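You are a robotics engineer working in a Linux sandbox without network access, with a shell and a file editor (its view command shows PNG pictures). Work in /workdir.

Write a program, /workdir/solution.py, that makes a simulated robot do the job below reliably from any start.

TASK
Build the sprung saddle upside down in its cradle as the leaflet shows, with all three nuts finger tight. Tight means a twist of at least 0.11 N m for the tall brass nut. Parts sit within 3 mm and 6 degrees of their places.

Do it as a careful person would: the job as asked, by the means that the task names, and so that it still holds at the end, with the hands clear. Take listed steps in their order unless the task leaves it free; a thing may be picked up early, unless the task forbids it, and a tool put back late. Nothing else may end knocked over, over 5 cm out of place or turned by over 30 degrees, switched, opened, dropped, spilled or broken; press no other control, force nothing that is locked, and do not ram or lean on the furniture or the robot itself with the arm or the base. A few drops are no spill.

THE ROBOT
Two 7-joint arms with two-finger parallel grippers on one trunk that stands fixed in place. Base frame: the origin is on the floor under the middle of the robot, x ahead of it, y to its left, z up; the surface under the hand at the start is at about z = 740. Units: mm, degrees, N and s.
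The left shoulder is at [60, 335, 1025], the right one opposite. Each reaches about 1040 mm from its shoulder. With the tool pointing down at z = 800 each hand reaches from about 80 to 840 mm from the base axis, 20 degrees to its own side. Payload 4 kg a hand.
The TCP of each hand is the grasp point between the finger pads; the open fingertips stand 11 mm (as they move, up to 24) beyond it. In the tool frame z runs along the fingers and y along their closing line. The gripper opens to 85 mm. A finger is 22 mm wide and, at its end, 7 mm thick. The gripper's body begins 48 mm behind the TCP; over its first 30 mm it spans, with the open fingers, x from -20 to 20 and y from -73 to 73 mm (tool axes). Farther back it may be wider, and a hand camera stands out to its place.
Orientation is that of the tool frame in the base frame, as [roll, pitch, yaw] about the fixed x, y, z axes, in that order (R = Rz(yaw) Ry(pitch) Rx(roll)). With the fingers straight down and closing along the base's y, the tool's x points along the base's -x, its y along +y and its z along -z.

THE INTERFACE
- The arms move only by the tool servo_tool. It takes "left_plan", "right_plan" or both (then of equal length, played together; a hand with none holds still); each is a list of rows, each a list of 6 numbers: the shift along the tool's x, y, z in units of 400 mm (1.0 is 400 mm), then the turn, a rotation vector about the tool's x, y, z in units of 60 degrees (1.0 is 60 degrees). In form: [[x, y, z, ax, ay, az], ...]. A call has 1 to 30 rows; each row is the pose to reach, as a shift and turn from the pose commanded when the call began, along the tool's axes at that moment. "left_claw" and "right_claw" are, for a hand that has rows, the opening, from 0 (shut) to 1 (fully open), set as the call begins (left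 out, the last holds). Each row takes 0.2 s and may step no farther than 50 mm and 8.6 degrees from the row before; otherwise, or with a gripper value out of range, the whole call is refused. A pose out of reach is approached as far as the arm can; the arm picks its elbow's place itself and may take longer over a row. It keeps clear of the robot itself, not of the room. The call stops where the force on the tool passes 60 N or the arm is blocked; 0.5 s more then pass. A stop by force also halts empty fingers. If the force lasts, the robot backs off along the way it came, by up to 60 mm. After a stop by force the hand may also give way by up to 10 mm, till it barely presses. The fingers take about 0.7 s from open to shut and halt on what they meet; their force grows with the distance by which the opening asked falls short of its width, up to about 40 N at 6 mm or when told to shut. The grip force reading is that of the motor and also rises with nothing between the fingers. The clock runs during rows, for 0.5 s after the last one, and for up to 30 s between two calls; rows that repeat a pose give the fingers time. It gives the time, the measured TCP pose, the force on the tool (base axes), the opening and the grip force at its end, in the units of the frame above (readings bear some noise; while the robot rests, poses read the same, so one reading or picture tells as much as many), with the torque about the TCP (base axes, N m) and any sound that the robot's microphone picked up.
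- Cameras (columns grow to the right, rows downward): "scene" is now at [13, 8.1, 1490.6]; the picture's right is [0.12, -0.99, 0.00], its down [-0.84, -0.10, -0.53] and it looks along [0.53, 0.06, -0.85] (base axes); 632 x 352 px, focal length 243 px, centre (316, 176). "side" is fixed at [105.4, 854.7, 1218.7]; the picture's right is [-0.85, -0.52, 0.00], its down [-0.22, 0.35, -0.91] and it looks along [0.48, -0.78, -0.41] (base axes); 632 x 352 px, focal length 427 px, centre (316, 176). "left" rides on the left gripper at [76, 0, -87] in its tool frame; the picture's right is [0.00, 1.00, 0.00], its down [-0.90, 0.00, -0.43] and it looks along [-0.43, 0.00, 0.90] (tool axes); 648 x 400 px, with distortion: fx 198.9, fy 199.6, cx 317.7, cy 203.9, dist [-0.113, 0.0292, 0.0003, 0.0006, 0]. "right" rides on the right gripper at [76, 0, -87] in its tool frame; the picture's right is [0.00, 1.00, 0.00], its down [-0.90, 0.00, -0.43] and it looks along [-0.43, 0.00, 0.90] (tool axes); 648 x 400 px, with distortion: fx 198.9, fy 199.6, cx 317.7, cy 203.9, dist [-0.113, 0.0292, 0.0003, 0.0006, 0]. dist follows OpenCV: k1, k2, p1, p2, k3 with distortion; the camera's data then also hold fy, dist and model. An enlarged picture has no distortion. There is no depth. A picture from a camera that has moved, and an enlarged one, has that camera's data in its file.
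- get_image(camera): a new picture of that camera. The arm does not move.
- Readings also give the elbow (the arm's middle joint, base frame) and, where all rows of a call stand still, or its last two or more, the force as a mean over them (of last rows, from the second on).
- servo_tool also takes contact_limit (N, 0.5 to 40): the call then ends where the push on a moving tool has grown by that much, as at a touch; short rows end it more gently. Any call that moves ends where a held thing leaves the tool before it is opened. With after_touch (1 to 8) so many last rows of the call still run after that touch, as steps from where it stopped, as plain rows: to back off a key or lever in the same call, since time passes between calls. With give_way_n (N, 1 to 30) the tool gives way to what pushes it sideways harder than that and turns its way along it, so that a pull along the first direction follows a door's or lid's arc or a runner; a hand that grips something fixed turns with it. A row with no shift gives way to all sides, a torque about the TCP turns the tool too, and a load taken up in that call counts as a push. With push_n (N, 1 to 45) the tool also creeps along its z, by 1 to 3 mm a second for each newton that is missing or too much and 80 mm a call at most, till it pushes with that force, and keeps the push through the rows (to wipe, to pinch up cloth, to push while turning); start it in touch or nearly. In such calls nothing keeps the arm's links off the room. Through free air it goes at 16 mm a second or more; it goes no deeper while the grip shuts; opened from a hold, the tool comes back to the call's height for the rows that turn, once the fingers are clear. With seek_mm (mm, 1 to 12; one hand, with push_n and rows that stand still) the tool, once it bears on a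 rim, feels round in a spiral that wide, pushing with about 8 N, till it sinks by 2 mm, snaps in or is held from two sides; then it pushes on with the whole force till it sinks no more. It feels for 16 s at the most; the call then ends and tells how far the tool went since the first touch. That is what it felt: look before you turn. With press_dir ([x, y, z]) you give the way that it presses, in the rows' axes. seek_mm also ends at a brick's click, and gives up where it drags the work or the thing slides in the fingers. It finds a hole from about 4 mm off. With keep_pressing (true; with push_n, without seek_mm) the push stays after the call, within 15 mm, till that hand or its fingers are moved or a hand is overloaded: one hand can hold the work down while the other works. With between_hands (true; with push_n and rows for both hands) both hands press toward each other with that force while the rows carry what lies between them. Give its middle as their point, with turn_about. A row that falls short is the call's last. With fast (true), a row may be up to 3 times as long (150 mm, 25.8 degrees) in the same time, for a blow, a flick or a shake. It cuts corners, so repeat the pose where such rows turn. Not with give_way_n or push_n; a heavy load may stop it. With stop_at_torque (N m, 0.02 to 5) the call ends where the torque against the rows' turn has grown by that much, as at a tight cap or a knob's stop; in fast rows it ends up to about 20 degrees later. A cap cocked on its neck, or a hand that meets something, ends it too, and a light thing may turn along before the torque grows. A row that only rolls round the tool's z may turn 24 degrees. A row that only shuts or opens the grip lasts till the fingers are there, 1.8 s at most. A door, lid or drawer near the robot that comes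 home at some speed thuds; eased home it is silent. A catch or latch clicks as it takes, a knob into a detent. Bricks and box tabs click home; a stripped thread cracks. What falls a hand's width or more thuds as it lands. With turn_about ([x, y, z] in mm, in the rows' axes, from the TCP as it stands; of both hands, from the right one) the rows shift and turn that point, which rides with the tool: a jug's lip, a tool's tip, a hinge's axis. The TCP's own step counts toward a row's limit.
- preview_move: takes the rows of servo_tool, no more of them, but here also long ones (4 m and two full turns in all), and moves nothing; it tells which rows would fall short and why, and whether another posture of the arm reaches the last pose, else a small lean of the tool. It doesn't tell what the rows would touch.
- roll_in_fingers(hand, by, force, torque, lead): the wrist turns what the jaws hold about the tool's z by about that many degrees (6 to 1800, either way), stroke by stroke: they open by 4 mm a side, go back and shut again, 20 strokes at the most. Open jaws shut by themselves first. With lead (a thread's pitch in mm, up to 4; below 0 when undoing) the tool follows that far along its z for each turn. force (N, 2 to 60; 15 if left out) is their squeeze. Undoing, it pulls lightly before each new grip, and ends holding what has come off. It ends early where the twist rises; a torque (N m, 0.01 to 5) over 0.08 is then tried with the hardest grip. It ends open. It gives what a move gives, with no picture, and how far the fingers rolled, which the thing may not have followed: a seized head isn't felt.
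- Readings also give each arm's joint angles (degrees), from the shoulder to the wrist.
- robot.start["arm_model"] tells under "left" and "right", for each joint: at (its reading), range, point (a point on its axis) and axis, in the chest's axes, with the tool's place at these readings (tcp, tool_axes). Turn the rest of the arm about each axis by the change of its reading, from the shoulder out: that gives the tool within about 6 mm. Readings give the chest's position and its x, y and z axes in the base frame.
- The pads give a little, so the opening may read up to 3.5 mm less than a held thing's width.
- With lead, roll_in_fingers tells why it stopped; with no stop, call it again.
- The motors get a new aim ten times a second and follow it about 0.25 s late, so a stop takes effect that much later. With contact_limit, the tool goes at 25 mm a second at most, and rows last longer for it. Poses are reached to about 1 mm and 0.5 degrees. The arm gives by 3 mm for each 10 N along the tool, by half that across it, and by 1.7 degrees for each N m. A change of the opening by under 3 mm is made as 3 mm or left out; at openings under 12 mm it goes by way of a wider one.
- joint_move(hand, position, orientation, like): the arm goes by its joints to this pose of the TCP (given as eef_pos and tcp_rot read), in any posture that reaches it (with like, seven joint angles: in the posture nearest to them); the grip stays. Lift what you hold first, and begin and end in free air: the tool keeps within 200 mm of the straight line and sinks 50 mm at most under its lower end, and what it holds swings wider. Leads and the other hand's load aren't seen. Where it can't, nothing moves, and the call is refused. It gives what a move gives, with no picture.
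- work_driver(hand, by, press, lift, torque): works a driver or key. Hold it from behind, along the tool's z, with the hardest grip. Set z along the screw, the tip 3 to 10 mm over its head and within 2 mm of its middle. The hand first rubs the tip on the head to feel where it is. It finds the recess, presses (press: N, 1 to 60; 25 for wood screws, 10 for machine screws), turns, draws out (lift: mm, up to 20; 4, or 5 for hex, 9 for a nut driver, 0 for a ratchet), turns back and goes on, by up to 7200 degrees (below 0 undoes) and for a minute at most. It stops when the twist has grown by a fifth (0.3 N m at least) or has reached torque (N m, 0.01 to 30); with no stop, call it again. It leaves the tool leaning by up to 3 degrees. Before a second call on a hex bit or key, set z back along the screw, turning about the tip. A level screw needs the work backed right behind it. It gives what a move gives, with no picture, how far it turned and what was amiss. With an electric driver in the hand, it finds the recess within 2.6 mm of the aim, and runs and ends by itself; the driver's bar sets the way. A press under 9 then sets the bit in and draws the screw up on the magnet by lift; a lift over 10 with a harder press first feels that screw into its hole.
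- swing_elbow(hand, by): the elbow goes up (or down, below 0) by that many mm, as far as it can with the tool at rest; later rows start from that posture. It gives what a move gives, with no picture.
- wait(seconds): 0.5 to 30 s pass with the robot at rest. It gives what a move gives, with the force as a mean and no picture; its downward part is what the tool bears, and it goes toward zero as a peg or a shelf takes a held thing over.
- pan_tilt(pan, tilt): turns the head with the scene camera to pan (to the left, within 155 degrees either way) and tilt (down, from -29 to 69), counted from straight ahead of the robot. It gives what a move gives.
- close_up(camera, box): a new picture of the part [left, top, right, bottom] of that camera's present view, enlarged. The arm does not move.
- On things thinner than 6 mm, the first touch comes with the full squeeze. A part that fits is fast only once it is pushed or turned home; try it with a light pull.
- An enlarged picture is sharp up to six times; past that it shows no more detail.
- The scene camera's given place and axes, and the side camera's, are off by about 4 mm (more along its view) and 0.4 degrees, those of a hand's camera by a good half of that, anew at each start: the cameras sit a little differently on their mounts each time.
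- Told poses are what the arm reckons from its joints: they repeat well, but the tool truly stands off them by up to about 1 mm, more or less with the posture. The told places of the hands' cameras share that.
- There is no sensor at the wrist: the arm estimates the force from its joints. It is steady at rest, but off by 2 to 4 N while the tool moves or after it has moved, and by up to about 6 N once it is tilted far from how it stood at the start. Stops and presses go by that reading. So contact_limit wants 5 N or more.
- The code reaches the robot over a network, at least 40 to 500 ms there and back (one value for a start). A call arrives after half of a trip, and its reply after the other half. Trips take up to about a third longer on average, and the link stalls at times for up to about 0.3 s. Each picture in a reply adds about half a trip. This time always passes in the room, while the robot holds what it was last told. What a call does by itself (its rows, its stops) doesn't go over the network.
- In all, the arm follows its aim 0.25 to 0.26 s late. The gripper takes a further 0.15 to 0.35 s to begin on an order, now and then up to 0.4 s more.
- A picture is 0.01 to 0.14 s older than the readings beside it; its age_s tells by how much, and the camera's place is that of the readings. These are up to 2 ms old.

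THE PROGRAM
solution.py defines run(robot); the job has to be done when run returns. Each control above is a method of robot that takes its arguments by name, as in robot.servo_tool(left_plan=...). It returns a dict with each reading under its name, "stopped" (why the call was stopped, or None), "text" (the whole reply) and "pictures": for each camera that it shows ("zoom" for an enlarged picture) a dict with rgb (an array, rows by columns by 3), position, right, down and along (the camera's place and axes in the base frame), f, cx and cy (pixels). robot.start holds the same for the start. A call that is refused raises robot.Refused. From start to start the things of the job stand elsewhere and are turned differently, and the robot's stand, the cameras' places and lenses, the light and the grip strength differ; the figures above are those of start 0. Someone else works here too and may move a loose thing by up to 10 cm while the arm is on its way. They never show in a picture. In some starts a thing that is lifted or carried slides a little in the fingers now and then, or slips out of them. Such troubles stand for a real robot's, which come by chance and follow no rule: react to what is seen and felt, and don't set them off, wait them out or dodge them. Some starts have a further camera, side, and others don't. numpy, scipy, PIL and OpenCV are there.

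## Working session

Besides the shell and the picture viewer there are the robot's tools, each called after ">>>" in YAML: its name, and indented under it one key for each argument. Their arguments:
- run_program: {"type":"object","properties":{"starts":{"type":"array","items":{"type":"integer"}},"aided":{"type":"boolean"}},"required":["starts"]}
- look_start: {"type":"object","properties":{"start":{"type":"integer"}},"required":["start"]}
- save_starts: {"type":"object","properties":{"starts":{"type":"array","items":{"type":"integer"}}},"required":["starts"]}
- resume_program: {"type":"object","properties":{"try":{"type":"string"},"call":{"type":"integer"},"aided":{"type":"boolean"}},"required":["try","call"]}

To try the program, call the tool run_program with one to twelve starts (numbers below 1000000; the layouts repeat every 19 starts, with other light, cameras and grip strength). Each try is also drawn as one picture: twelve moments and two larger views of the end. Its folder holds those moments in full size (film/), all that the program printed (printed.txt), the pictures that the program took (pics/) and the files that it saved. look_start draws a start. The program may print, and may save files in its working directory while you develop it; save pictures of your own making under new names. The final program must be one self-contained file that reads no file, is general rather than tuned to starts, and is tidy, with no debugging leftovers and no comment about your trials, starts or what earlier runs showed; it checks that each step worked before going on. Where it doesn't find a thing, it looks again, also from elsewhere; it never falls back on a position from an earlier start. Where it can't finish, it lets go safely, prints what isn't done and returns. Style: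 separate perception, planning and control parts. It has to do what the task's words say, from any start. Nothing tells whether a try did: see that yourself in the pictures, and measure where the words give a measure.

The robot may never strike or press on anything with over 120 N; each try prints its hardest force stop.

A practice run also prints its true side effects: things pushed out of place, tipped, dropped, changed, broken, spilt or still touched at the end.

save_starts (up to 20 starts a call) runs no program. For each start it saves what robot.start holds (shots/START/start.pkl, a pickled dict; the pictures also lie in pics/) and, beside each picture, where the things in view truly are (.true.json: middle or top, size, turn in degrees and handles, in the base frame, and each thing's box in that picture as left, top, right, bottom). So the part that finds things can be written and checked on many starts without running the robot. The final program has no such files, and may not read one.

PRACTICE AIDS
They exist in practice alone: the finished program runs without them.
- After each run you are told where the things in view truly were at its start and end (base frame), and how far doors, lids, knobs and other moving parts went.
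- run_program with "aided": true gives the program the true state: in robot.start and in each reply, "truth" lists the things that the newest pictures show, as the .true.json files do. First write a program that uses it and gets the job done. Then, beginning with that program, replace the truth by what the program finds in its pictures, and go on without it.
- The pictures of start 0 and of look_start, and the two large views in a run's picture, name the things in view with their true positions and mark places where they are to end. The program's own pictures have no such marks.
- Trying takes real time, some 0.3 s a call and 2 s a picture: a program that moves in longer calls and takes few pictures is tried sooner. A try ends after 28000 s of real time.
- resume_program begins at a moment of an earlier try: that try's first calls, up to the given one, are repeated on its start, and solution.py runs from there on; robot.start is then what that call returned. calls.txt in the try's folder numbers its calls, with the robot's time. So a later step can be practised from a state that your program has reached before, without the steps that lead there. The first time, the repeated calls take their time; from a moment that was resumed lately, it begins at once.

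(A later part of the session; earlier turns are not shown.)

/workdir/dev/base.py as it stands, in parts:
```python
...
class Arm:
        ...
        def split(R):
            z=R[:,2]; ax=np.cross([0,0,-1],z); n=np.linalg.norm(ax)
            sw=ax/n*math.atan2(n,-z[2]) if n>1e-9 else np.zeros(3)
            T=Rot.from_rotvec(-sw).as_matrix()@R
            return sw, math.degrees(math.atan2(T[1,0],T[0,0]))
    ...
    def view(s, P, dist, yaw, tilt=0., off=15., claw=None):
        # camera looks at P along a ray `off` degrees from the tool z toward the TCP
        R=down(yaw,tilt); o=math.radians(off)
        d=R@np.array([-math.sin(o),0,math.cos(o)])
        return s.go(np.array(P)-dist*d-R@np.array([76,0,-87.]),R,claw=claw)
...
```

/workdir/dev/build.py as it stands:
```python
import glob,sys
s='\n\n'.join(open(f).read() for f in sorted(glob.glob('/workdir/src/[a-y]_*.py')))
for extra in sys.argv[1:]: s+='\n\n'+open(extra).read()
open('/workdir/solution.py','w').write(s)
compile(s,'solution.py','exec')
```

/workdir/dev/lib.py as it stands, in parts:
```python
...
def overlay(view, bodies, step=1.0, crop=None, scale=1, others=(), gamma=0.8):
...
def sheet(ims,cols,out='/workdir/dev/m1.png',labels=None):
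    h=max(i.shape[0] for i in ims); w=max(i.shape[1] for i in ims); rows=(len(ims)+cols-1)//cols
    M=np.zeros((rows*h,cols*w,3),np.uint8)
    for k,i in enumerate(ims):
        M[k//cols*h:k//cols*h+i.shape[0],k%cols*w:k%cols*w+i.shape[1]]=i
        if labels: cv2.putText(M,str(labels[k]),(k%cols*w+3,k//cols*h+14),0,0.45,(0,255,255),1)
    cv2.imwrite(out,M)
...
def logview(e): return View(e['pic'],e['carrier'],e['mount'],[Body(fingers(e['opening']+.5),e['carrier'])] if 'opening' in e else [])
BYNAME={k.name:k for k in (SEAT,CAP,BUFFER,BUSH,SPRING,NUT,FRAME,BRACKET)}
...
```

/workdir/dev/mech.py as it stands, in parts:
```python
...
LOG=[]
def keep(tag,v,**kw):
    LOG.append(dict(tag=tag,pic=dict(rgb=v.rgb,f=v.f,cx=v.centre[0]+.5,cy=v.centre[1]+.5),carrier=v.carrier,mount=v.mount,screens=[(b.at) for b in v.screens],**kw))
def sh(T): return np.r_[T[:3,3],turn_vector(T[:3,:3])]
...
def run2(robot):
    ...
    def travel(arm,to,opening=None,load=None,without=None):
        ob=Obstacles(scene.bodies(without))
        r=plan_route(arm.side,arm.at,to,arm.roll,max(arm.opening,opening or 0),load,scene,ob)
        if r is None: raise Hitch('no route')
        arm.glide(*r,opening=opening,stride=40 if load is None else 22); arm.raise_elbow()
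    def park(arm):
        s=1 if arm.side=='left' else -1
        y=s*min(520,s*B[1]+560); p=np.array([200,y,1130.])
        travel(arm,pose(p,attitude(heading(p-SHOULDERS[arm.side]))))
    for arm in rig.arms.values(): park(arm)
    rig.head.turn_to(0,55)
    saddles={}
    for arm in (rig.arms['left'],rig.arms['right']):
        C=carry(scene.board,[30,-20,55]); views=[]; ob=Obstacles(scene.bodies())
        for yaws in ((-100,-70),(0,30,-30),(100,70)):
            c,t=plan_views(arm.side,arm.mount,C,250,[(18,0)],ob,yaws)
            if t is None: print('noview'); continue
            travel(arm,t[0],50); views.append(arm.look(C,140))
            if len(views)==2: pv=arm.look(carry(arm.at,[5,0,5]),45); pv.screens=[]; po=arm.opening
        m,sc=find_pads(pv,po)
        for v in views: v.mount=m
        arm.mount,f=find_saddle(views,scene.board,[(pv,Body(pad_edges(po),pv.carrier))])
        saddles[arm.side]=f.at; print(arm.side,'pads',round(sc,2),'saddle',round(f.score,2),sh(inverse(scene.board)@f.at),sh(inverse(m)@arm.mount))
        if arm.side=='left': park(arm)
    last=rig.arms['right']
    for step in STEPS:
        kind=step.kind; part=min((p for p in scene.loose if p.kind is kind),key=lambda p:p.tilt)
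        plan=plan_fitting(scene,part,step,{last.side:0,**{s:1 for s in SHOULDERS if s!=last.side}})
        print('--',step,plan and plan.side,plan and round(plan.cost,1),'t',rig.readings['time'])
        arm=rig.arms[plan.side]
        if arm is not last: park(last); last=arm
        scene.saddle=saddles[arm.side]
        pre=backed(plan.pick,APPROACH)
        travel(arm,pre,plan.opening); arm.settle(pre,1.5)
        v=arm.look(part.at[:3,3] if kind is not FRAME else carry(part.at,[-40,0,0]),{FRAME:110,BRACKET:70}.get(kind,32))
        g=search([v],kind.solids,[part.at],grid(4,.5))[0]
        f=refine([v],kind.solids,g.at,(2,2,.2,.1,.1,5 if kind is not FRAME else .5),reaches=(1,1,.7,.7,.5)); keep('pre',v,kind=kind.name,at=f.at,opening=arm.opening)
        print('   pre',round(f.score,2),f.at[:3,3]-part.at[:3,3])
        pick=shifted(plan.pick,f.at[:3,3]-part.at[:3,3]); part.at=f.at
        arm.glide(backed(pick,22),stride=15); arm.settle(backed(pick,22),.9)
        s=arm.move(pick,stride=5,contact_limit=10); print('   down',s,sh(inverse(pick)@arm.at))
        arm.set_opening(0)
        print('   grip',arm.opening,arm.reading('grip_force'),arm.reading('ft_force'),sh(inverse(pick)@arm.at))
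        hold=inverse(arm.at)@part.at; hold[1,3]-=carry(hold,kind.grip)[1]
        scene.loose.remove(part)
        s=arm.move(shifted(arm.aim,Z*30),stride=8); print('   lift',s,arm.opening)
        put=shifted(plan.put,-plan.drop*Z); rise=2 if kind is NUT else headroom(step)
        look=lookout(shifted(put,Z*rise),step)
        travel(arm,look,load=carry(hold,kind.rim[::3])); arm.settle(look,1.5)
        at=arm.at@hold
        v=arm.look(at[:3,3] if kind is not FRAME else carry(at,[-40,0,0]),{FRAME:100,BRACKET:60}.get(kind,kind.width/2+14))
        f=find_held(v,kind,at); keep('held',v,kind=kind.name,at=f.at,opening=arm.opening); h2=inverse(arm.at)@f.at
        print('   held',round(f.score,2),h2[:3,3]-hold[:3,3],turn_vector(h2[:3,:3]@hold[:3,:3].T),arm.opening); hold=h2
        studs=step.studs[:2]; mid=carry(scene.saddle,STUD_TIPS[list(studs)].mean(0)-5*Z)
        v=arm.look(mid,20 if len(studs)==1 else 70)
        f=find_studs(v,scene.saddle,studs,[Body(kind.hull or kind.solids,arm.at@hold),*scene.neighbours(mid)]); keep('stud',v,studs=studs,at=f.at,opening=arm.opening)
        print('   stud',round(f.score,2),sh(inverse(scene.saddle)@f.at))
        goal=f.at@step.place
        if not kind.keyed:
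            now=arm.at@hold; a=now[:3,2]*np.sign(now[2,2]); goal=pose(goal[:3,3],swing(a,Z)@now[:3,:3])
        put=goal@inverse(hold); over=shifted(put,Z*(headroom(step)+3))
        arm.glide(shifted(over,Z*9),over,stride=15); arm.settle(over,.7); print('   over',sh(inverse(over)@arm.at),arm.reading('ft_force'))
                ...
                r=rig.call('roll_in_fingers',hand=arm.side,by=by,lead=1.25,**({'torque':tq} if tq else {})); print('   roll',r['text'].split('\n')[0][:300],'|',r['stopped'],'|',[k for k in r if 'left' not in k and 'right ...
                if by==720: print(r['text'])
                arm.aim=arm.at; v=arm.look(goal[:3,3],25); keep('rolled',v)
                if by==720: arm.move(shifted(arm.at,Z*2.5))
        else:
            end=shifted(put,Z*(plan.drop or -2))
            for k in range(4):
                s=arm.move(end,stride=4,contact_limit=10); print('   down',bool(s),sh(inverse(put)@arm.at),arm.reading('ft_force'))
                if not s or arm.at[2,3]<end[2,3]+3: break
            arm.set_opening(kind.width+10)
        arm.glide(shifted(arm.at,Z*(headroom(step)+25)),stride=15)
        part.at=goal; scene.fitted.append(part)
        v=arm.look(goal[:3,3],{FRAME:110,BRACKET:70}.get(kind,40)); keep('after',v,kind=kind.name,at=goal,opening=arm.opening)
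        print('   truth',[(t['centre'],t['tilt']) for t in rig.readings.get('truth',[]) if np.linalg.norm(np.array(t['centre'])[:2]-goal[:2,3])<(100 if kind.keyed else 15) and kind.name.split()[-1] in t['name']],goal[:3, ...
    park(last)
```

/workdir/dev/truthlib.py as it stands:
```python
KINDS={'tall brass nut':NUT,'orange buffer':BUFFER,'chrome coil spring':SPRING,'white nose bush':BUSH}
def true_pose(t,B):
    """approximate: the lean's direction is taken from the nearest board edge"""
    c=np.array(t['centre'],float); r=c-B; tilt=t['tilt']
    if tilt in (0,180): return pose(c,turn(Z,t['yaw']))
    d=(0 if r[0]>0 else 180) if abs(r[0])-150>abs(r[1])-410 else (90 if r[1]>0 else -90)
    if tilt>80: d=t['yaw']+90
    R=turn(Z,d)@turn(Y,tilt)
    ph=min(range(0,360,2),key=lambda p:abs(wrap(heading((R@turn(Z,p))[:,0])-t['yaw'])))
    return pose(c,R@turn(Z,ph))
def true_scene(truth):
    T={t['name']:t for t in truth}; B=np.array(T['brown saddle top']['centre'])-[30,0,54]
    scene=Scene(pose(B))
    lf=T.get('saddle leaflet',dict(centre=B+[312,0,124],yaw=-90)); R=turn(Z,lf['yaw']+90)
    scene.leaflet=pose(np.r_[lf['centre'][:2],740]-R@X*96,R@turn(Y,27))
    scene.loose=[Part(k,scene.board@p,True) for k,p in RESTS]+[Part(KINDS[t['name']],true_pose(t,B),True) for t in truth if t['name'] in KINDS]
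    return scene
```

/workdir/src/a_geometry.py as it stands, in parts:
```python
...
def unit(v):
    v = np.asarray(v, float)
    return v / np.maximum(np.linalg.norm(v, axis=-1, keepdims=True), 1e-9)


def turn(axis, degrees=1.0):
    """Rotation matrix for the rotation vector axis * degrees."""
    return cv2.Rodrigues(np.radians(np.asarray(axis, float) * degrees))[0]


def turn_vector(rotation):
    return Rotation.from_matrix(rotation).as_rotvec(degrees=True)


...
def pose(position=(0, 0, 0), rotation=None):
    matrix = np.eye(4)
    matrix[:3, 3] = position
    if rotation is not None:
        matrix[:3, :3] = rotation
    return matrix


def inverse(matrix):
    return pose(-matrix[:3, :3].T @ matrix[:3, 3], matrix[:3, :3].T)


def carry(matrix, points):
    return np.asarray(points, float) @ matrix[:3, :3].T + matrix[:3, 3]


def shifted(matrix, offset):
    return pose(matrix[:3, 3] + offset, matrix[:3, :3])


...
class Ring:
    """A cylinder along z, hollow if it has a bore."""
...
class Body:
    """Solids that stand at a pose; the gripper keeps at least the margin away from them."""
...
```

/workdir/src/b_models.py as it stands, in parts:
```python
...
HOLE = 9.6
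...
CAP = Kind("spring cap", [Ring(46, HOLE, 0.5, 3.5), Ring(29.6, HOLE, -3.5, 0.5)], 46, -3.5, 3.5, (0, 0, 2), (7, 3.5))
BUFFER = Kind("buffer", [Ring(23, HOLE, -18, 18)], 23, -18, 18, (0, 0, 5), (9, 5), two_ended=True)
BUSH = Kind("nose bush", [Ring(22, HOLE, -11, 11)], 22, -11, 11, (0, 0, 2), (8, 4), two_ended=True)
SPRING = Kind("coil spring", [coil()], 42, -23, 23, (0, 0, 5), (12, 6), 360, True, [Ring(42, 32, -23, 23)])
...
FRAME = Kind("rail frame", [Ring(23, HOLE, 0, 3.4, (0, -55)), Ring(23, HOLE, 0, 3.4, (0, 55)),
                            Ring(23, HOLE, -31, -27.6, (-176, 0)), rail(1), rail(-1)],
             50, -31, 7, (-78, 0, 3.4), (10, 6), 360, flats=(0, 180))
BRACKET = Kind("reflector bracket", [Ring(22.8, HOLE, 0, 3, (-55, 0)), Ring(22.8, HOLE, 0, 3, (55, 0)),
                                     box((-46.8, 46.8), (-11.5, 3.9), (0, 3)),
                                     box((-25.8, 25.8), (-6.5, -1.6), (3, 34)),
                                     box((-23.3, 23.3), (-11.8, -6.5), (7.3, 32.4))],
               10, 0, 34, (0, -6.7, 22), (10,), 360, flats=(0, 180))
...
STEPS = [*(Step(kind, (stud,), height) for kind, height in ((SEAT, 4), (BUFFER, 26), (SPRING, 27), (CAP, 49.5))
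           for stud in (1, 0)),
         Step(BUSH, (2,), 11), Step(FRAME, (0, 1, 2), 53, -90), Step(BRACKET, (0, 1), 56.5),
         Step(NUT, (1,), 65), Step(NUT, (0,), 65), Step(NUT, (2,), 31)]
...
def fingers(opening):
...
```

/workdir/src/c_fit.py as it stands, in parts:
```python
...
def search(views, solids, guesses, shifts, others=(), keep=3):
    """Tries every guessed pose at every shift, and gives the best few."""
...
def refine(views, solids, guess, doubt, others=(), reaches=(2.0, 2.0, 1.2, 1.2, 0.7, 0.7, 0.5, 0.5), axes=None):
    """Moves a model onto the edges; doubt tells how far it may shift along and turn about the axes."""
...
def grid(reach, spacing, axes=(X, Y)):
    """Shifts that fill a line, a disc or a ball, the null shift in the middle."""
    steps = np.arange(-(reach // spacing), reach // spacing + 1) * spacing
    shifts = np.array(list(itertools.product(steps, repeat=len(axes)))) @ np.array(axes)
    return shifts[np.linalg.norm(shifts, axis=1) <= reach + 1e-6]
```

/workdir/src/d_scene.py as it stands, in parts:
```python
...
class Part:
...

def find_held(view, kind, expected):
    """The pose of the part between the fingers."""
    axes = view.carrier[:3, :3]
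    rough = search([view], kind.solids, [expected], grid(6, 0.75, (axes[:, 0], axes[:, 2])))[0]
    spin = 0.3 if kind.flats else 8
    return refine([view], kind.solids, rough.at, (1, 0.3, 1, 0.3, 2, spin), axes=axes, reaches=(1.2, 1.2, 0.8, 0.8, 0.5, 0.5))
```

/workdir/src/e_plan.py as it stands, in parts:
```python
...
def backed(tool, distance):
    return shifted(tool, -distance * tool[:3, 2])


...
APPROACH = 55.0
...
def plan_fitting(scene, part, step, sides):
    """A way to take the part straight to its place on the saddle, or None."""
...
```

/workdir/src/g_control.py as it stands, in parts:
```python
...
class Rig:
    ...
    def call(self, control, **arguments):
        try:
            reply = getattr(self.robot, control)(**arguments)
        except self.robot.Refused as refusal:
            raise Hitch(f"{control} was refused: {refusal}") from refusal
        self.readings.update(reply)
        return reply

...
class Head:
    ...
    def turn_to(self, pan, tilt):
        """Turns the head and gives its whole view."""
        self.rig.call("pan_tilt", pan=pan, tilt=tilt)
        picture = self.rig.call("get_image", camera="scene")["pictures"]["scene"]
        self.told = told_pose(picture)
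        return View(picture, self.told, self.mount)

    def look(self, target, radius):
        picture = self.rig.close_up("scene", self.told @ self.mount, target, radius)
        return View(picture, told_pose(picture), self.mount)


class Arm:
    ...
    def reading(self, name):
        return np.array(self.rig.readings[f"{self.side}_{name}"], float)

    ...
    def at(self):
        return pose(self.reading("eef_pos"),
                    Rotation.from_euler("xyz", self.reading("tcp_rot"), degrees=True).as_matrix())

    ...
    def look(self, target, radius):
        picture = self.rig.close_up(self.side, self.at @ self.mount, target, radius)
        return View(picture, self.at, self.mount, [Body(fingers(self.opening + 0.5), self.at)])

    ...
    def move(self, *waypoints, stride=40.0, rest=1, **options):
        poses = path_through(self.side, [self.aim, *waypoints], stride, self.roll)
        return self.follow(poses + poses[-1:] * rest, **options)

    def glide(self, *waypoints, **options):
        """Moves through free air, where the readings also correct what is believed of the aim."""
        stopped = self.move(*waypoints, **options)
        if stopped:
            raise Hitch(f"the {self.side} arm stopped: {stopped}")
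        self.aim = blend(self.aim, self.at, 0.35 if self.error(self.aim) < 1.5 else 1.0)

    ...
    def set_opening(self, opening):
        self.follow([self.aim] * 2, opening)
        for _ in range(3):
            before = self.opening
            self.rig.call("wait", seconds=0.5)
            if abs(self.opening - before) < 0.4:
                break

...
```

View /workdir/dev/m1.png

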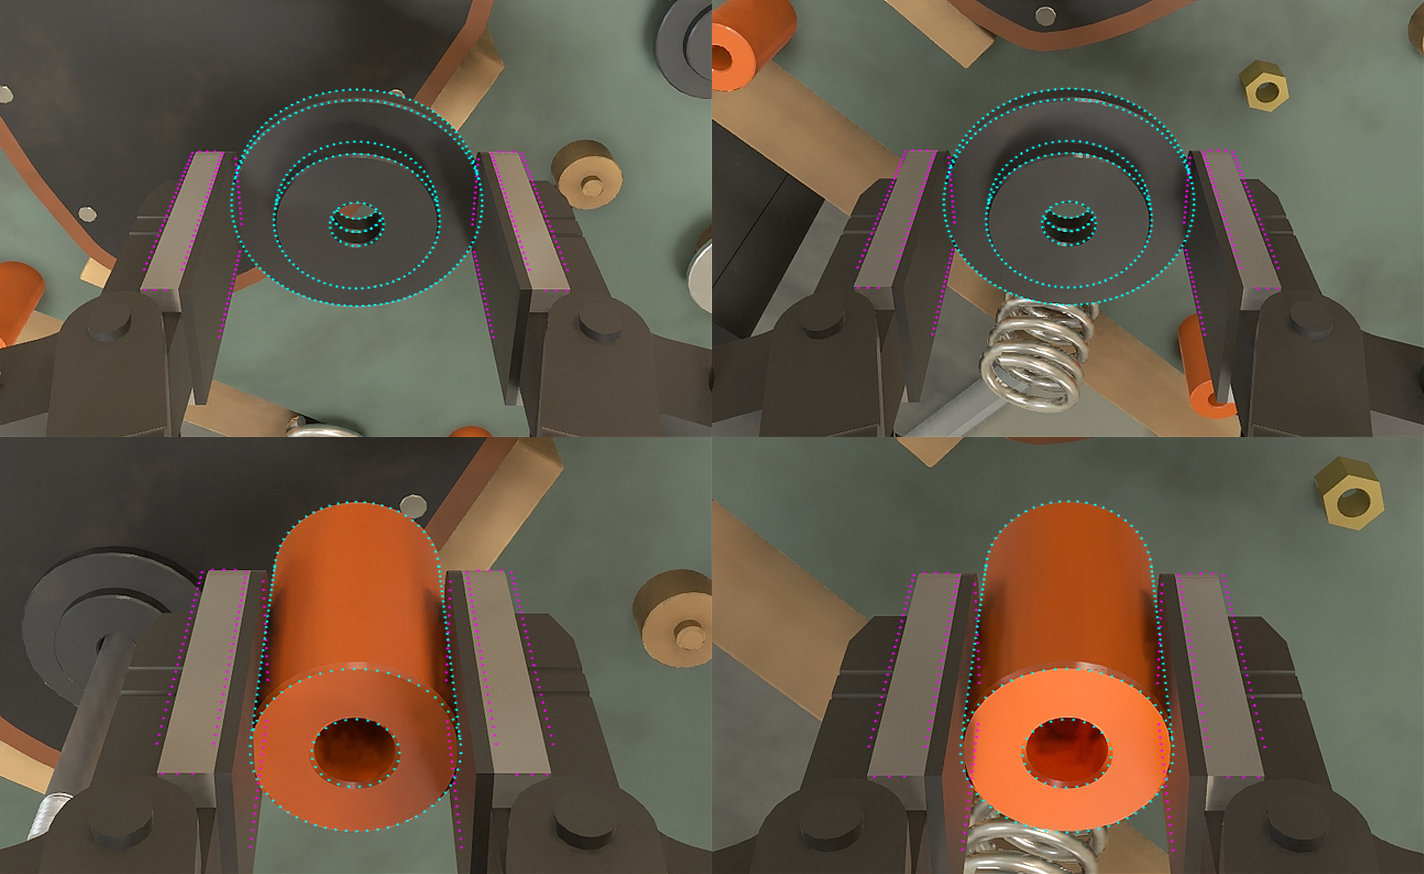

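```bash
cd /workdir/dev; python3 - <<'E'
s=open('mech.py').read()
head=s[:s.index("    last=rig.arms['right']")].replace("for arm in (rig.arms['left'],rig.arms['right']):","for arm in (rig.arms['right'],):")
open('grip.py','w').write(head+'''    arm=rig.arms['right']; scene.saddle=saddles['right']
    def tr(kind,p):
        return [(t['centre'],t['tilt'],t['yaw']) for t in rig.readings.get('truth',[]) if np.linalg.norm(np.array(t['centre'])-p)<40 and kind.name.split()[-1] in t['name']]
    for kind,reps in ((BUFFER,1),(SPRING,4)):
      part=min((p for p in scene.loose if p.kind is kind),key=lambda p:p.tilt+p.at[1,3]/100)
      for rep in range(reps):
        plan=plan_fitting(scene,part,[s for s in STEPS if s.kind is kind][0],{'right':0})
        pick=plan.pick
        pick=pose(pick[:3,3]-Z*(0,0,6,6)[rep],turn(Z,(0,45,0,-45)[rep])@pick[:3,:3])
        pre=backed(pick,APPROACH); travel(arm,pre,plan.opening)
        v=arm.look(part.at[:3,3],32); g=search([v],kind.solids,[part.at],grid(12,.75))[0]
        f=refine([v],kind.solids,g.at,(2,2,.2,.1,.1,5),reaches=(1,1,.7,.7,.5)); keep('pre',v,kind=kind.name,at=f.at,opening=arm.opening)
        pick=shifted(pick,f.at[:3,3]-part.at[:3,3]); part.at=f.at
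        arm.glide(backed(pick,22),pick,stride=10); hold=inverse(arm.at)@part.at
        def snap(tag,r=32):
            v=arm.look((arm.at@hold)[:3,3],r); keep(tag,v,kind=kind.name,at=arm.at@hold,opening=arm.opening); print(tag,arm.opening,arm.reading('grip_force'),tr(kind,(arm.at@hold)[:3,3]),(arm.at@hold)[:3,3])
        snap('open'); arm.set_opening(0); snap('shut')
        print(arm.move(shifted(arm.aim,Z*8),stride=4)); snap('up8')
        print(arm.move(shifted(arm.aim,Z*22),stride=8)); snap('up30')
        if kind is BUFFER:
            for r in (18,25,45,70): snap('zoom',r)
            p=rig.call('get_image',camera='right')['pictures']['right']; LOG.append(dict(tag='full',pic=dict(p),carrier=arm.at,mount=arm.mount))
        rig.call('wait',seconds=2); print('later',arm.opening)
        print(arm.move(shifted(pick,Z*.5),stride=8)); arm.set_opening(plan.opening); arm.glide(pre)
''')
E
python3 build.py truthlib.py grip.py
```

```text
(no output)
```

>>> run_program:
  starts: [19]
  aided: true

```text
start 19: the program ran to its end; ended at 134 s after 107 calls; force stops 0; side effects: none; picture: runs/012_start19/film.png
truly, at the start (base frame, mm): black spring seat middle [625.0, -115.0, 765.0], turned -90.0 degrees; orange buffer middle [388.0, 57.0, 767.0], turned -4.0 degrees; chrome coil spring middle [362.0, -105.0, 769.0], turned 72.0 degrees; silver spring cap middle [625.0, -190.0, 764.0], turned -90.0 degrees; black spring seat middle [555.0, -115.0, 765.0], turned -90.0 degrees; orange buffer middle [400.0, -167.0, 767.0], turned 150.0 degrees; chrome coil spring middle [443.0, -380.0, 763.0], turned 80.0 degrees; silver spring cap middle [555.0, -190.0, 764.0], turned -90.0 degrees; white nose bush middle [640.0, -364.0, 751.0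], turned -25.0 degrees; black rail frame middle [500.0, 340.0, 780.0], turned 0.0 degrees; red reflector bracket middle [505.0, 480.0, 778.0], turned -90.0 degrees; tall brass nut middle [649.0, -298.0, 754.0], turned 105.0 degrees; tall brass nut middle [496.0, -86.0, 754.0], turned -149.0 degrees; tall brass nut middle [484.0, -235.0, 754.0], turned -132.0 degrees; brown saddle top middle [555.0, 95.0, 803.0], turned -90.0 degrees; saddle job board middle [525.0, 95.0, 768.0], turned -90.0 degrees
truly, at the end (base frame, mm): black spring seat middle [625.0, -115.0, 765.0], turned -90.0 degrees; orange buffer middle [388.0, 57.0, 767.0], turned -4.0 degrees; chrome coil spring middle [362.0, -105.0, 769.0], turned 72.0 degrees; silver spring cap middle [625.0, -190.0, 764.0], turned -90.0 degrees; black spring seat middle [555.0, -115.0, 765.0], turned -90.0 degrees; orange buffer middle [400.0, -167.0, 767.0], turned 150.0 degrees; chrome coil spring middle [443.0, -380.0, 763.0], turned 80.0 degrees; silver spring cap middle [555.0, -190.0, 764.0], turned -90.0 degrees; white nose bush middle [640.0, -364.0, 751.0], turned -25.0 degrees; black rail frame middle [500.0, 340.0, 780.0], turned 0.0 degrees; red reflector bracket middle [505.0, 480.0, 778.0], turned -90.0 degrees; tall brass nut middle [649.0, -298.0, 754.0], turned 105.0 degrees; tall brass nut middle [496.0, -86.0, 754.0], turned -149.0 degrees; tall brass nut middle [484.0, -235.0, 754.0], turned -132.0 degrees
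B [525.  95. 749.] 14
right pads 0.79 saddle 0.77 [ 0.19 -0.04  0.21  0.01  0.02  0.04] [ 0.18 -0.12  0.05 -0.07 -0.09 -0.  ]
open 37.2 0.0 [([400.0, -167.0, 767.0], 0, 150.0)] [ 400.4  -167.14  766.85]
shut 22.8 35.9 [([400.0, -167.0, 767.0], 0, 150.0)] [ 400.4  -167.04  767.15]
None
up8 22.8 35.6 [([400.0, -167.0, 775.0], 0, 150.0)] [ 400.7  -166.64  774.75]
None
up30 22.8 35.8 [([401.0, -167.0, 797.0], 0, 150.0)] [ 401.23 -166.74  796.85]
zoom 22.8 35.8 [([400.0, -167.0, 797.0], 0, 150.0)] [ 401.23 -166.74  796.85]
zoom 22.8 35.8 [([400.0, -167.0, 797.0], 0, 150.0)] [ 401.23 -166.74  796.85]
zoom 22.8 35.8 [([400.0, -167.0, 797.0], 0, 150.0)] [ 401.23 -166.74  796.85]
zoom 22.8 35.8 [([400.0, -167.0, 797.0], 0, 150.0)] [ 401.23 -166.74  796.85]
later 22.8
None
open 55.6 0.1 [([443.0, -380.0, 763.0], 0, 80.0)] [ 442.81 -380.03  762.95]
shut 42.0 35.5 [([443.0, -379.0, 763.0], 0, 80.0)] [ 442.9  -379.74  763.15]
None
up8 42.0 35.5 [([443.0, -380.0, 771.0], 0, 80.0)] [ 442.2  -380.24  770.95]
None
up30 42.0 35.9 [([443.0, -380.0, 794.0], 0, 80.0)] [ 442.92 -380.65  793.85]
later 42.0
None
open 55.9 0.1 [([443.0, -380.0, 763.0], 0, 80.0)] [ 442.78 -380.05  762.99]
shut 40.5 35.6 [([443.0, -379.0, 763.0], 0, 80.0)] [ 442.98 -380.15  763.19]
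None
up8 40.5 36.0 [([443.0, -380.0, 771.0], 0, 80.0)] [ 442.88 -380.35  771.59]
None
up30 40.5 35.3 [([443.0, -380.0, 793.0], 0, 80.0)] [ 443.01 -380.26  793.09]
later 40.5
None
open 55.9 0.1 [([443.0, -380.0, 763.0], 0, 80.0)] [ 443.03 -380.13  763.03]
shut 42.0 35.3 [([443.0, -380.0, 763.0], 0, 80.0)] [ 442.93 -380.12  763.03]
None
up8 42.0 35.6 [([442.0, -380.0, 771.0], 0, 80.0)] [ 442.61 -379.93  770.72]
None
up30 42.0 35.7 [([443.0, -380.0, 793.0], 0, 80.0)] [ 443.13 -380.53  793.03]
later 42.0
None
open 55.9 0.0 [([443.0, -380.0, 763.0], 0, 80.0)] [ 443.05 -380.31  763.06]
shut 40.5 35.4 [([443.0, -380.0, 763.0], 0, 80.0)] [ 442.77 -380.1   762.56]
None
up8 40.5 35.4 [([443.0, -380.0, 771.0], 0, 80.0)] [ 442.67 -380.1   770.56]
None
up30 40.5 35.5 [([443.0, -380.0, 793.0], 0, 80.0)] [ 443.49 -380.29  792.56]
later 40.5
None
```

```bash
cd /workdir/dev; cat > t9.py <<'E'
exec(open('lib.py').read())
L=pickle.load(open('/workdir/runs/012_start19/log.pkl','rb')); ims=[]
for i,e in enumerate(L):
    if e['tag']=='full': print({k:v for k,v in e['pic'].items() if k!='rgb'}); continue
    v=logview(e); k=BYNAME[e['kind']]
    ax=e['carrier'][:3,:3]
    f=refine([v],k.solids,e['at'],(3,.3,3,.3,2,8),axes=ax,reaches=(1.2,1.2,.8,.8,.5,.5,.4))
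    print(e['tag'],k.name,round(v.f),v.centre,round(f.score,2),(f.at[:3,3]-e['at'][:3,3])@ax,turn_vector(f.at[:3,:3]@e['at'][:3,:3].T)@ax)
    if k is BUFFER and e['tag'] in('open','shut','up30','zoom'): ims.append(overlay(v,[Body(k.solids,e['at'])],step=1.2,scale=1.1))
sheet(ims[:4],2)
E
python3 t9.py
```

```text
pre buffer 1087 [328.6 204.3] 0.76 [-0.48 -0.    0.66] [-0.03 -0.55 -0.2 ]
open buffer 749 [328.3  59.9] 0.7 [-0.81 -0.16  0.65] [-0.03 -0.54 -0.17]
shut buffer 749 [328.3  59.9] 0.64 [-1.16  0.11  1.24] [ 0.03 -0.51  0.21]
up8 buffer 749 [328.3  59.9] 0.64 [-1.13  0.11  1.22] [ 0.02 -0.49  0.14]
up30 buffer 749 [328.3  59.9] 0.65 [-1.17  0.11  1.27] [ 0.03 -0.48  0.21]
zoom buffer 1164 [330.5 -11.7] 0.64 [-1.18  0.07  1.28] [ 0.04 -0.49  0.24]
zoom buffer 970 [329.5  21.9] 0.67 [-1.19  0.07  1.35] [ 0.03 -0.49  0.19]
zoom buffer 518 [327.4  98.9] 0.66 [-1.23  0.12  1.33] [-0.02 -0.48 -0.14]
zoom buffer 318 [326.4 134.3] 0.65 [-1.3   0.12  1.38] [-0.2  -0.58 -1.43]
{'position': array([ 476.1, -166.9,  903.4]), 'right': array([ 0., -1., -0.]), 'down': array([-0.9 , -0.  ,  0.43]), 'along': array([-0.43,  0.  , -0.9 ]), 'f': 198.9, 'cx': 317.7, 'cy': 203.9, 'fy': 199.6, 'dist': array([-0.11,  0.03,  0.  ,  0.  ,  0.  ]), 'model': 'radial', 'age_s': 0.046}
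pre coil spring 1062 [329.  191.6] 0.44 [-0.43  0.04  0.61] [-0.1  -0.22  0.25]
open coil spring 716 [325.   46.6] 0.31 [ 0.34 -0.13 -0.29] [-0.01  0.25  1.4 ]
shut coil spring 716 [325.   46.6] 0.31 [ 0.06 -0.1  -0.19] [-0.07 -0.32 -2.74]
up8 coil spring 716 [325.   46.6] 0.34 [-0.02 -0.13 -0.11] [-0.02 -0.28 -2.11]
up30 coil spring 716 [325.   46.6] 0.38 [ 0.12 -0.16 -0.21] [-0.02 -0.18 -1.25]
pre coil spring 1062 [327.2 189.5] 0.42 [ 0.01  0.01 -0.01] [ 0.07 -0.62 -1.08]
open coil spring 718 [323.6  46.7] 0.4 [ 1.09 -0.06 -1.19] [ 0.01  0.03 -1.35]
shut coil spring 718 [323.6  46.7] 0.3 [-0.32 -0.11  0.52] [ 0.01 -0.18  2.45]
up8 coil spring 718 [323.6  46.7] 0.33 [-0.09 -0.19  0.2 ] [ 0.02 -0.2   2.81]
up30 coil spring 718 [323.6  46.7] 0.35 [ 0.23 -0.25 -0.15] [ 0.02 -0.08  1.19]
pre coil spring 1026 [330.6 174.3] 0.46 [ 0.28  0.08 -0.46] [-0.01  0.18 -0.35]
open coil spring 680 [329.6  32.9] 0.45 [ 0.76 -0.1  -0.84] [-0.05  0.49  0.06]
shut coil spring 680 [329.6  32.9] 0.45 [ 0.7   0.24 -0.76] [-0.03  0.49 -1.2 ]
up8 coil spring 680 [329.6  32.9] 0.45 [ 0.68  0.23 -0.73] [-0.02  0.46 -1.35]
up30 coil spring 680 [329.6  32.9] 0.42 [ 0.65  0.21 -0.72] [ 0.01  0.42 -2.37]
pre coil spring 1025 [328.1 173. ] 0.46 [ 0.1   0.02 -0.16] [-0.02  0.11  1.02]
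open coil spring 683 [328.5  31.3] 0.46 [ 0.52  0.02 -0.62] [-0.01  0.29  0.23]
shut coil spring 683 [328.5  31.3] 0.4 [ 0.35  0.15 -0.44] [0.09 0.34 1.84]
up8 coil spring 683 [328.5  31.3] 0.39 [ 0.24  0.11 -0.32] [0.09 0.32 1.52]
up30 coil spring 683 [328.5  31.3] 0.38 [ 0.18  0.11 -0.25] [0.05 0.41 1.33]
```

View /workdir/dev/m1.png

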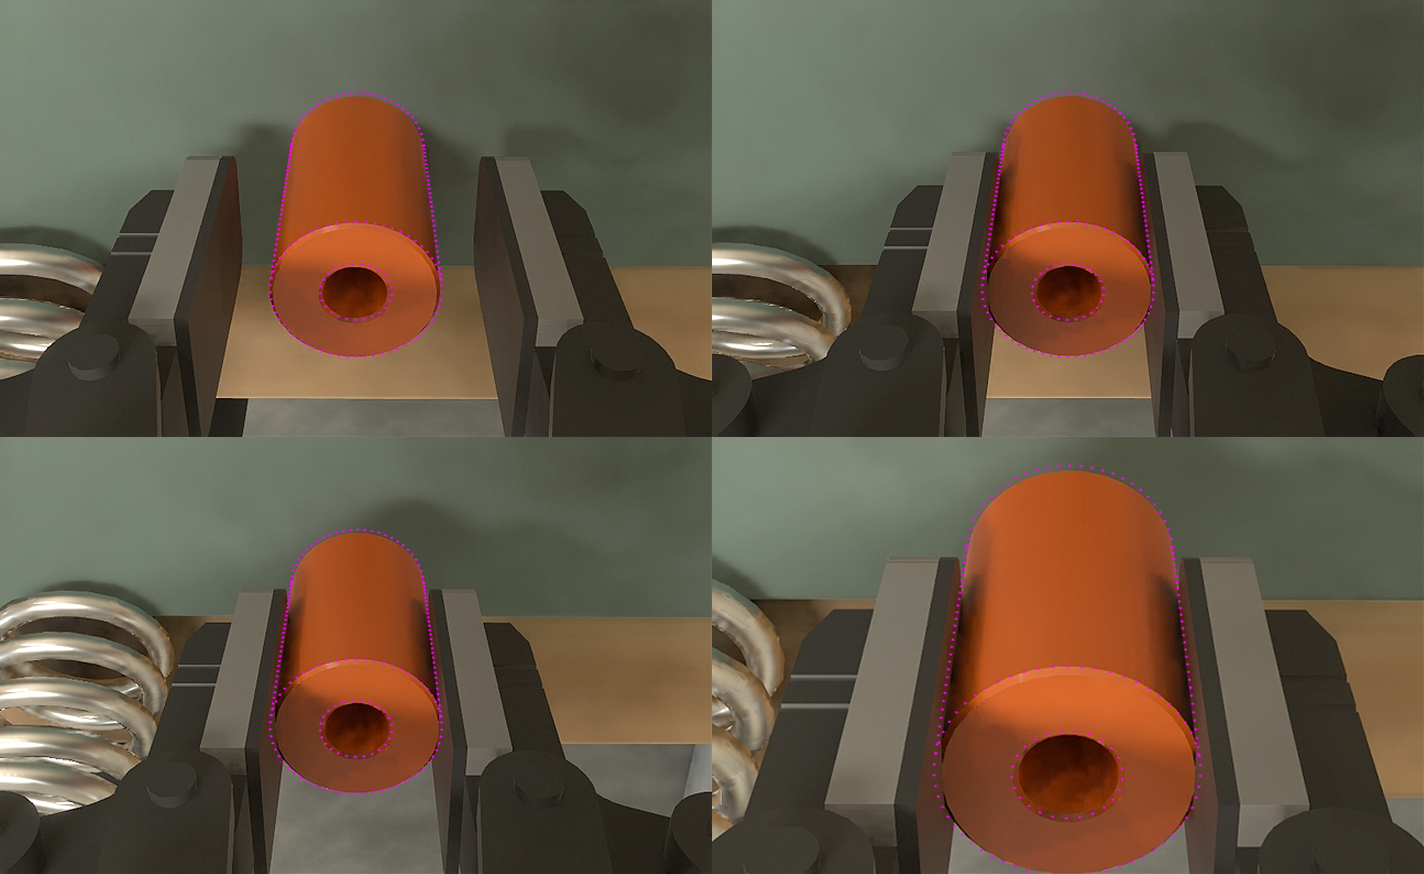

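```bash
cd /workdir; python3 - <<'E'
s=open('src/d_scene.py').read()
a=s.index('def find_held')
s=s[:a]+'''def find_held(view, kind, expected, along):
    """The pose of the part between the fingers. One picture does not tell its range, so it is
    taken to have shifted only along one direction, and turned only as the pads allow."""
    closing = view.carrier[:3, 1]
    along = unit(along - closing * (closing @ along))
    axes = np.column_stack([np.cross(closing, along), closing, along])
    rough = search([view], kind.solids, [expected], grid(9, 0.75, (along,)))[0]
    return refine([view], kind.solids, rough.at, (0.01, 0.3, 2, 0.05, 2, 0.05), axes=axes,
                  reaches=(1.5, 1.2, 0.8, 0.8, 0.6, 0.6))
'''
open('src/d_scene.py','w').write(s)
s=open('src/b_models.py').read()
s=s.replace("[Ring(23, HOLE, -18, 18)], 23","[Ring(22.8, 8.8, -17.8, 17.8)], 23")
open('src/b_models.py','w').write(s)
s=open('dev/mech.py').read()
old=s[s.index("        hold=inverse(arm.at)@part.at;"):s.index("        scene.loose.remove(part)")]
new='''        hold=inverse(arm.at)@part.at; hold[1,3]-=carry(hold,kind.grip)[1]
        def lookheld(at): return arm.look(at[:3,3] if kind is not FRAME else carry(at,[-40,0,0]),{FRAME:100,BRACKET:60}.get(kind,max(kind.width/2,kind.high)+10))
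        at=arm.at@hold; v=lookheld(at); f=find_held(v,kind,at,unit(np.cross(Z,arm.at[:3,1]))); keep('shut',v,kind=kind.name,at=f.at,opening=arm.opening); ref=inverse(arm.at)@f.at
        print('   shut',round(f.score,2),ref[:3,3]-hold[:3,3],turn_vector(ref[:3,:3]@hold[:3,:3].T))
        if not kind.keyed: hold=pose(ref[:3,3],hold[:3,:3] if part.tilt<2 else ref[:3,:3])
'''
s=s.replace(old,new)
old=s[s.index("        at=arm.at@hold\n        v=arm.look(at[:3,3] if kind"):s.index("        studs=step.studs[:2]")]
new='''        at=arm.at@ref; v=lookheld(at)
        f=find_held(v,kind,at,-Z); keep('held',v,kind=kind.name,at=f.at,opening=arm.opening); h2=inverse(arm.at)@f.at
        print('   held',round(f.score,2),h2[:3,3]-ref[:3,3],turn_vector(h2[:3,:3]@ref[:3,:3].T),arm.opening)
        if np.linalg.norm(h2[:3,3]-ref[:3,3])>1: hold=h2@inverse(ref)@hold
'''
s=s.replace(old,new)
s=s.replace("""                if not s or arm.at[2,3]<end[2,3]+3: break
""","""                if not s or arm.at[2,3]<put[2,3]+plan.drop+2: break
                r=rig.call('servo_tool',**{arm.side+'_plan':[[0]*6]*2},push_n=8,seek_mm=3,press_dir=list(map(float,-arm.at[2,:3]))); arm.aim=arm.at
                print('   seek',r['stopped'],sh(inverse(put)@arm.at),arm.reading('ft_force'),[l for l in r['text'].split('\\n') if not l.startswith(('left','right','chest','head','time'))])
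                d=arm.at[:3,3]-end[:3,3]; end=shifted(end,d*[1,1,0])
                if d[2]<2: break
""")
open('dev/mech.py','w').write(s)
E
cd dev; python3 build.py truthlib.py mech.py
```

```text
(no output)
```

>>> run_program:
  starts: [23]
  aided: true

```text
start 23: the program ran to its end; ended at 123 s after 57 calls; force stops 0; side effects: none; picture: runs/013_start23/film.png
truly, at the start (base frame, mm): black spring seat middle [575.0, -115.0, 765.0], turned -90.0 degrees; orange buffer middle [619.0, -247.0, 767.0], turned -140.0 degrees; chrome coil spring middle [357.0, -66.0, 772.0], turned 51.0 degrees; silver spring cap middle [575.0, -190.0, 764.0], turned -90.0 degrees; black spring seat middle [505.0, -115.0, 765.0], turned -90.0 degrees; orange buffer middle [413.0, -127.0, 767.0], turned 45.0 degrees; chrome coil spring middle [439.0, -350.0, 763.0], turned 21.0 degrees; silver spring cap middle [505.0, -190.0, 764.0], turned -90.0 degrees; white nose bush middle [357.0, -6.0, 760.0], turned -129.0 degrees; black rail frame middle [450.0, 340.0, 780.0], turned 0.0 degrees; red reflector bracket middle [455.0, 480.0, 778.0], turned -90.0 degrees; tall brass nut middle [766.0, -187.0, 745.0], turned -100.0 degrees; tall brass nut middle [427.0, -216.0, 754.0], turned -144.0 degrees; tall brass nut middle [368.0, -152.0, 754.0], turned -99.0 degrees; brown saddle top middle [505.0, 95.0, 803.0], turned -90.0 degrees; saddle job board middle [475.0, 95.0, 768.0], turned -90.0 degrees
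truly, at the end (base frame, mm): black spring seat middle [450.0, 17.0, 793.0], turned -66.0 degrees; orange buffer middle [619.0, -247.0, 767.0], turned -140.0 degrees; chrome coil spring middle [357.0, -66.0, 772.0], turned 51.0 degrees; silver spring cap middle [575.0, -190.0, 764.0], turned -90.0 degrees; black spring seat middle [560.0, 18.0, 793.0], turned -105.0 degrees; orange buffer middle [413.0, -127.0, 767.0], turned 45.0 degrees; chrome coil spring middle [439.0, -350.0, 763.0], turned 21.0 degrees; silver spring cap middle [505.0, -190.0, 764.0], turned -90.0 degrees; white nose bush middle [357.0, -6.0, 760.0], turned -129.0 degrees; black rail frame middle [450.0, 340.0, 780.0], turned 0.0 degrees; red reflector bracket middle [455.0, 480.0, 778.0], turned -90.0 degrees; tall brass nut middle [766.0, -187.0, 745.0], turned -100.0 degrees; tall brass nut middle [427.0, -216.0, 754.0], turned -144.0 degrees; tall brass nut middle [368.0, -152.0, 754.0], turned -99.0 degrees; brown saddle top middle [505.0, 95.0, 803.0], turned -90.0 degrees; saddle job board middle [475.0, 95.0, 768.0], turned -90.0 degrees
B [475.  95. 749.] 14
left pads 0.84 saddle 0.8 [-0.19  0.58 -0.19  0.02  0.01  0.  ] [ 0.06 -0.3   0.05 -0.16 -0.05 -0.07]
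right pads 0.76 saddle 0.8 [-0.46  0.23  0.39 -0.03  0.01  0.17] [ 0.08  0.15 -0.08  0.05 -0.    0.13]
-- spring seat on the far rear stud right 6.8 t 61.2
   pre 0.39 [-0.15  0.71 -0.12]
   down None [-0.19 -0.17  0.12  0.2   0.2  -0.  ]
   grip 44.4 36.9 [-0.2 -1.3 -0.9] [ 0.03  0.04 -0.18 -0.1  -0.    0.1 ]
   shut 0.38 [ 0.28 -0.02  0.  ] [ 0.    1.13 -0.  ]
   lift None 44.4
   held 0.37 [-0.   -0.1   0.24] [-0.   -0.39  0.  ] 44.4
   stud 0.74 [-0.1   0.19  0.   -0.    0.    0.  ]
   over [-0.37  0.33  0.13 -0.1   0.02  0.  ] [-0.5 -1.3  0.7]
   down False [-0.28 -0.42 -3.57 -0.    0.02  0.  ] [ 2.1 -0.5 -1. ]
   truth [([560.0, 18.0, 793.0], 0)] [559.68  17.69 792.41]
-- spring seat on the near rear stud right 6.8 t 100.0
   pre 0.32 [-0.3   0.75 -0.07]
   down None [ 0.25 -0.53  0.16  0.   -0.1   0.2 ]
   grip 44.4 36.6 [ 0.5 -0.1 -1. ] [ 0.39 -0.53 -0.24 -0.   -0.1  -0.3 ]
   shut 0.34 [ 0.15  0.04 -0.  ] [ 0.   -0.44  0.  ]
   lift None 44.4
   held 0.42 [ 0.   -0.09  0.37] [ 0.  1. -0.] 44.4
   stud 0.7 [-0.17  0.53  0.   -0.    0.   -0.  ]
Traceback (most recent call last):
  File "solution.py", line 1216, in run
    try: run2(robot)
         ~~~~^^^^^^^
  File "solution.py", line 1286, in run2
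    arm.glide(shifted(over,Z*9),over,stride=15); arm.settle(over,.7); print('   over',sh(inverse(over)@arm.at),arm.reading('ft_force'))
    ~~~~~~~~~^^^^^^^^^^^^^^^^^^^^^^^^^^^^^^^^^^
  File "solution.py", line 1157, in glide
    raise Hitch(f"the {self.side} arm stopped: {stopped}")
<run_path>.Hitch: the right arm stopped: stopped in row 5 (right hand): the held thing left the tool; the commanded pose is now the measured one
```

```bash
cd /workdir/dev; python3 - <<'E'
s=open('mech.py').read()
s=s.replace("""    for step in STEPS:
        kind=step.kind; part=min((p for p in scene.loose if p.kind is kind),key=lambda p:p.tilt)
""","""    def do(step,part):
        nonlocal last
        kind=step.kind
""")
s=s.replace("    park(last)\n","""    for step in STEPS:
      for attempt in range(3):
        kind=step.kind; part=min((p for p in scene.loose if p.kind is kind),key=lambda p:p.tilt)
        try: do(step,part); break
        except Hitch as h:
            print('HITCH',h,last.at[:3,3]); last.set_opening(60); last.glide(shifted(last.at,Z*max(10,930-last.at[2,3]))); park(last); rig.head.turn_to(0,55)
            if part in scene.loose: scene.loose.remove(part)
            others=[p.at[:3,3] for p in scene.loose+scene.fitted if p.kind is kind]
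            T=[t for t in rig.readings['truth'] if kind.name.split()[-1] in t['name'] and all(np.linalg.norm(o-t['centre'])>8 for o in others)]; print(T)
            t=T[0]; goal=scene.saddle@step.place
            if np.linalg.norm(goal[:3,3]-t['centre'])<4: scene.fitted.append(Part(kind,goal,True)); break
            scene.loose.append(Part(kind,true_pose(t,B),True))
    park(last)
""") if s.endswith("    park(last)\n") else 1/0
open('mech.py','w').write(s)
E
grep -n "park(last)" mech.py; python3 build.py truthlib.py mech.py
```

```text
45:        if arm is not last: park(last); last=arm
107:            print('HITCH',h,last.at[:3,3]); last.set_opening(60); last.glide(shifted(last.at,Z*max(10,930-last.at[2,3]))); park(last); rig.head.turn_to(0,55)
114:    park(last)
```

>>> run_program:
  starts: [42]
  aided: true

```text
start 42: the program ran to its end; ended at 419 s after 238 calls; force stops 0; side effects: none; picture: runs/014_start42/film.png
truly, at the start (base frame, mm): black spring seat middle [575.0, -115.0, 765.0], turned -90.0 degrees; orange buffer middle [619.0, -247.0, 767.0], turned -140.0 degrees; chrome coil spring middle [357.0, -66.0, 772.0], turned 51.0 degrees; silver spring cap middle [575.0, -190.0, 764.0], turned -90.0 degrees; black spring seat middle [505.0, -115.0, 765.0], turned -90.0 degrees; orange buffer middle [413.0, -127.0, 767.0], turned 45.0 degrees; chrome coil spring middle [439.0, -351.0, 763.0], turned 21.0 degrees; silver spring cap middle [505.0, -190.0, 764.0], turned -90.0 degrees; white nose bush middle [357.0, -6.0, 760.0], turned -129.0 degrees; black rail frame middle [450.0, 340.0, 780.0], turned 0.0 degrees; red reflector bracket middle [455.0, 480.0, 778.0], turned -90.0 degrees; tall brass nut middle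 [427.0, -216.0, 754.0], turned -144.0 degrees; tall brass nut middle [368.0, -152.0, 754.0], turned -99.0 degrees; brown saddle top middle [505.0, 95.0, 803.0], turned -90.0 degrees; saddle job board middle [475.0, 95.0, 768.0], turned -90.0 degrees; saddle leaflet middle [793.0, 131.0, 873.0], turned -106.0 degrees
truly, at the end (base frame, mm): black spring seat middle [447.0, 17.0, 793.0], turned -91.0 degrees; orange buffer middle [558.0, 16.0, 815.0], turned -120.0 degrees; chrome coil spring middle [558.0, 17.0, 816.0], turned 45.0 degrees; silver spring cap middle [447.0, 17.0, 838.0], turned -105.0 degrees; black spring seat middle [558.0, 16.0, 793.0], turned -105.0 degrees; orange buffer middle [388.0, -177.0, 767.0], turned 34.0 degrees; chrome coil spring middle [448.0, 17.0, 816.0], turned 75.0 degrees; silver spring cap middle [558.0, 16.0, 838.0], turned -75.0 degrees; white nose bush middle [504.0, 192.0, 800.0], turned -135.0 degrees; black rail frame middle [504.0, 104.0, 830.0], turned -90.0 degrees; red reflector bracket middle [503.0, 16.0, 863.0], turned -90.0 degrees; tall brass nut middle [425.0, -216.0, 754.0], turned -144.0 degrees; tall brass nut middle [366.0, -152.0, 754.0], turned -99.0 degrees; brown saddle top middle [503.0, 94.0, 803.0], turned -90.0 degrees; saddle job board middle [474.0, 95.0, 768.0], turned -90.0 degrees
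re,1.5)
                                  ~~~~~~~~~~^^^^^^^^^
  File "solution.py", line 1170, in settle
    self.glide(backed(target, 4), target, stride=8)
    ~~~~~~~~~~^^^^^^^^^^^^^^^^^^^^^^^^^^^^^^^^^^^^^
  File "solution.py", line 1155, in glide
    stopped = self.move(*waypoints, **options)
  File "solution.py", line 1151, in move
    return self.follow(poses + poses[-1:] * rest, **options)
           ~~~~~~~~~~~^^^^^^^^^^^^^^^^^^^^^^^^^^^^^^^^^^^^^^
  File "solution.py", line 1143, in follow
    stopped = self.rig.call("servo_tool", **{f"{self.side}_plan": rows}, **options)["stopped"]
              ~~~~~~~~~~~~~^^^^^^^^^^^^^^^^^^^^^^^^^^^^^^^^^^^^^^^^^^^^^^^^^^^^^^^^
  File "solution.py", line 1070, in call
    raise Hitch(f"{control} was refused: {refusal}") from refusal
<run_path>.Hitch: servo_tool was refused: row 1 steps farther than a row can; nothing moved

During handling of the above exception, another exception occurred:

Traceback (most recent call last):
  File "solution.py", line 1068, in call
    reply = getattr(self.robot, control)(**arguments)
Refused: row 1 steps farther than a row can; nothing moved

The above exception was the direct cause of the following exception:

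Traceback (most recent call last):
  File "solution.py", line 1216, in run
    try: run2(robot)
         ~~~~^^^^^^^
  File "solution.py", line 1314, in run2
    print('HITCH',h,last.at[:3,3]); last.set_opening(60); last.glide(shifted(last.at,Z*max(10,930-last.at[2,3]))); park(last); rig.head.turn_to(0,55)
                                                          ~~~~~~~~~~^^^^^^^^^^^^^^^^^^^^^^^^^^^^^^^^^^^^^^^^^^^^^
  File "solution.py", line 1155, in glide
    stopped = self.move(*waypoints, **options)
  File "solution.py", line 1151, in move
    return self.follow(poses + poses[-1:] * rest, **options)
           ~~~~~~~~~~~^^^^^^^^^^^^^^^^^^^^^^^^^^^^^^^^^^^^^^
  File "solution.py", line 1143, in follow
    stopped = self.rig.call("servo_tool", **{f"{self.side}_plan": rows}, **options)["stopped"]
              ~~~~~~~~~~~~~^^^^^^^^^^^^^^^^^^^^^^^^^^^^^^^^^^^^^^^^^^^^^^^^^^^^^^^^
  File "solution.py", line 1070, in call
    raise Hitch(f"{control} was refused: {refusal}") from refusal
<run_path>.Hitch: servo_tool was refused: row 1 steps farther than a row can; nothing moved
```

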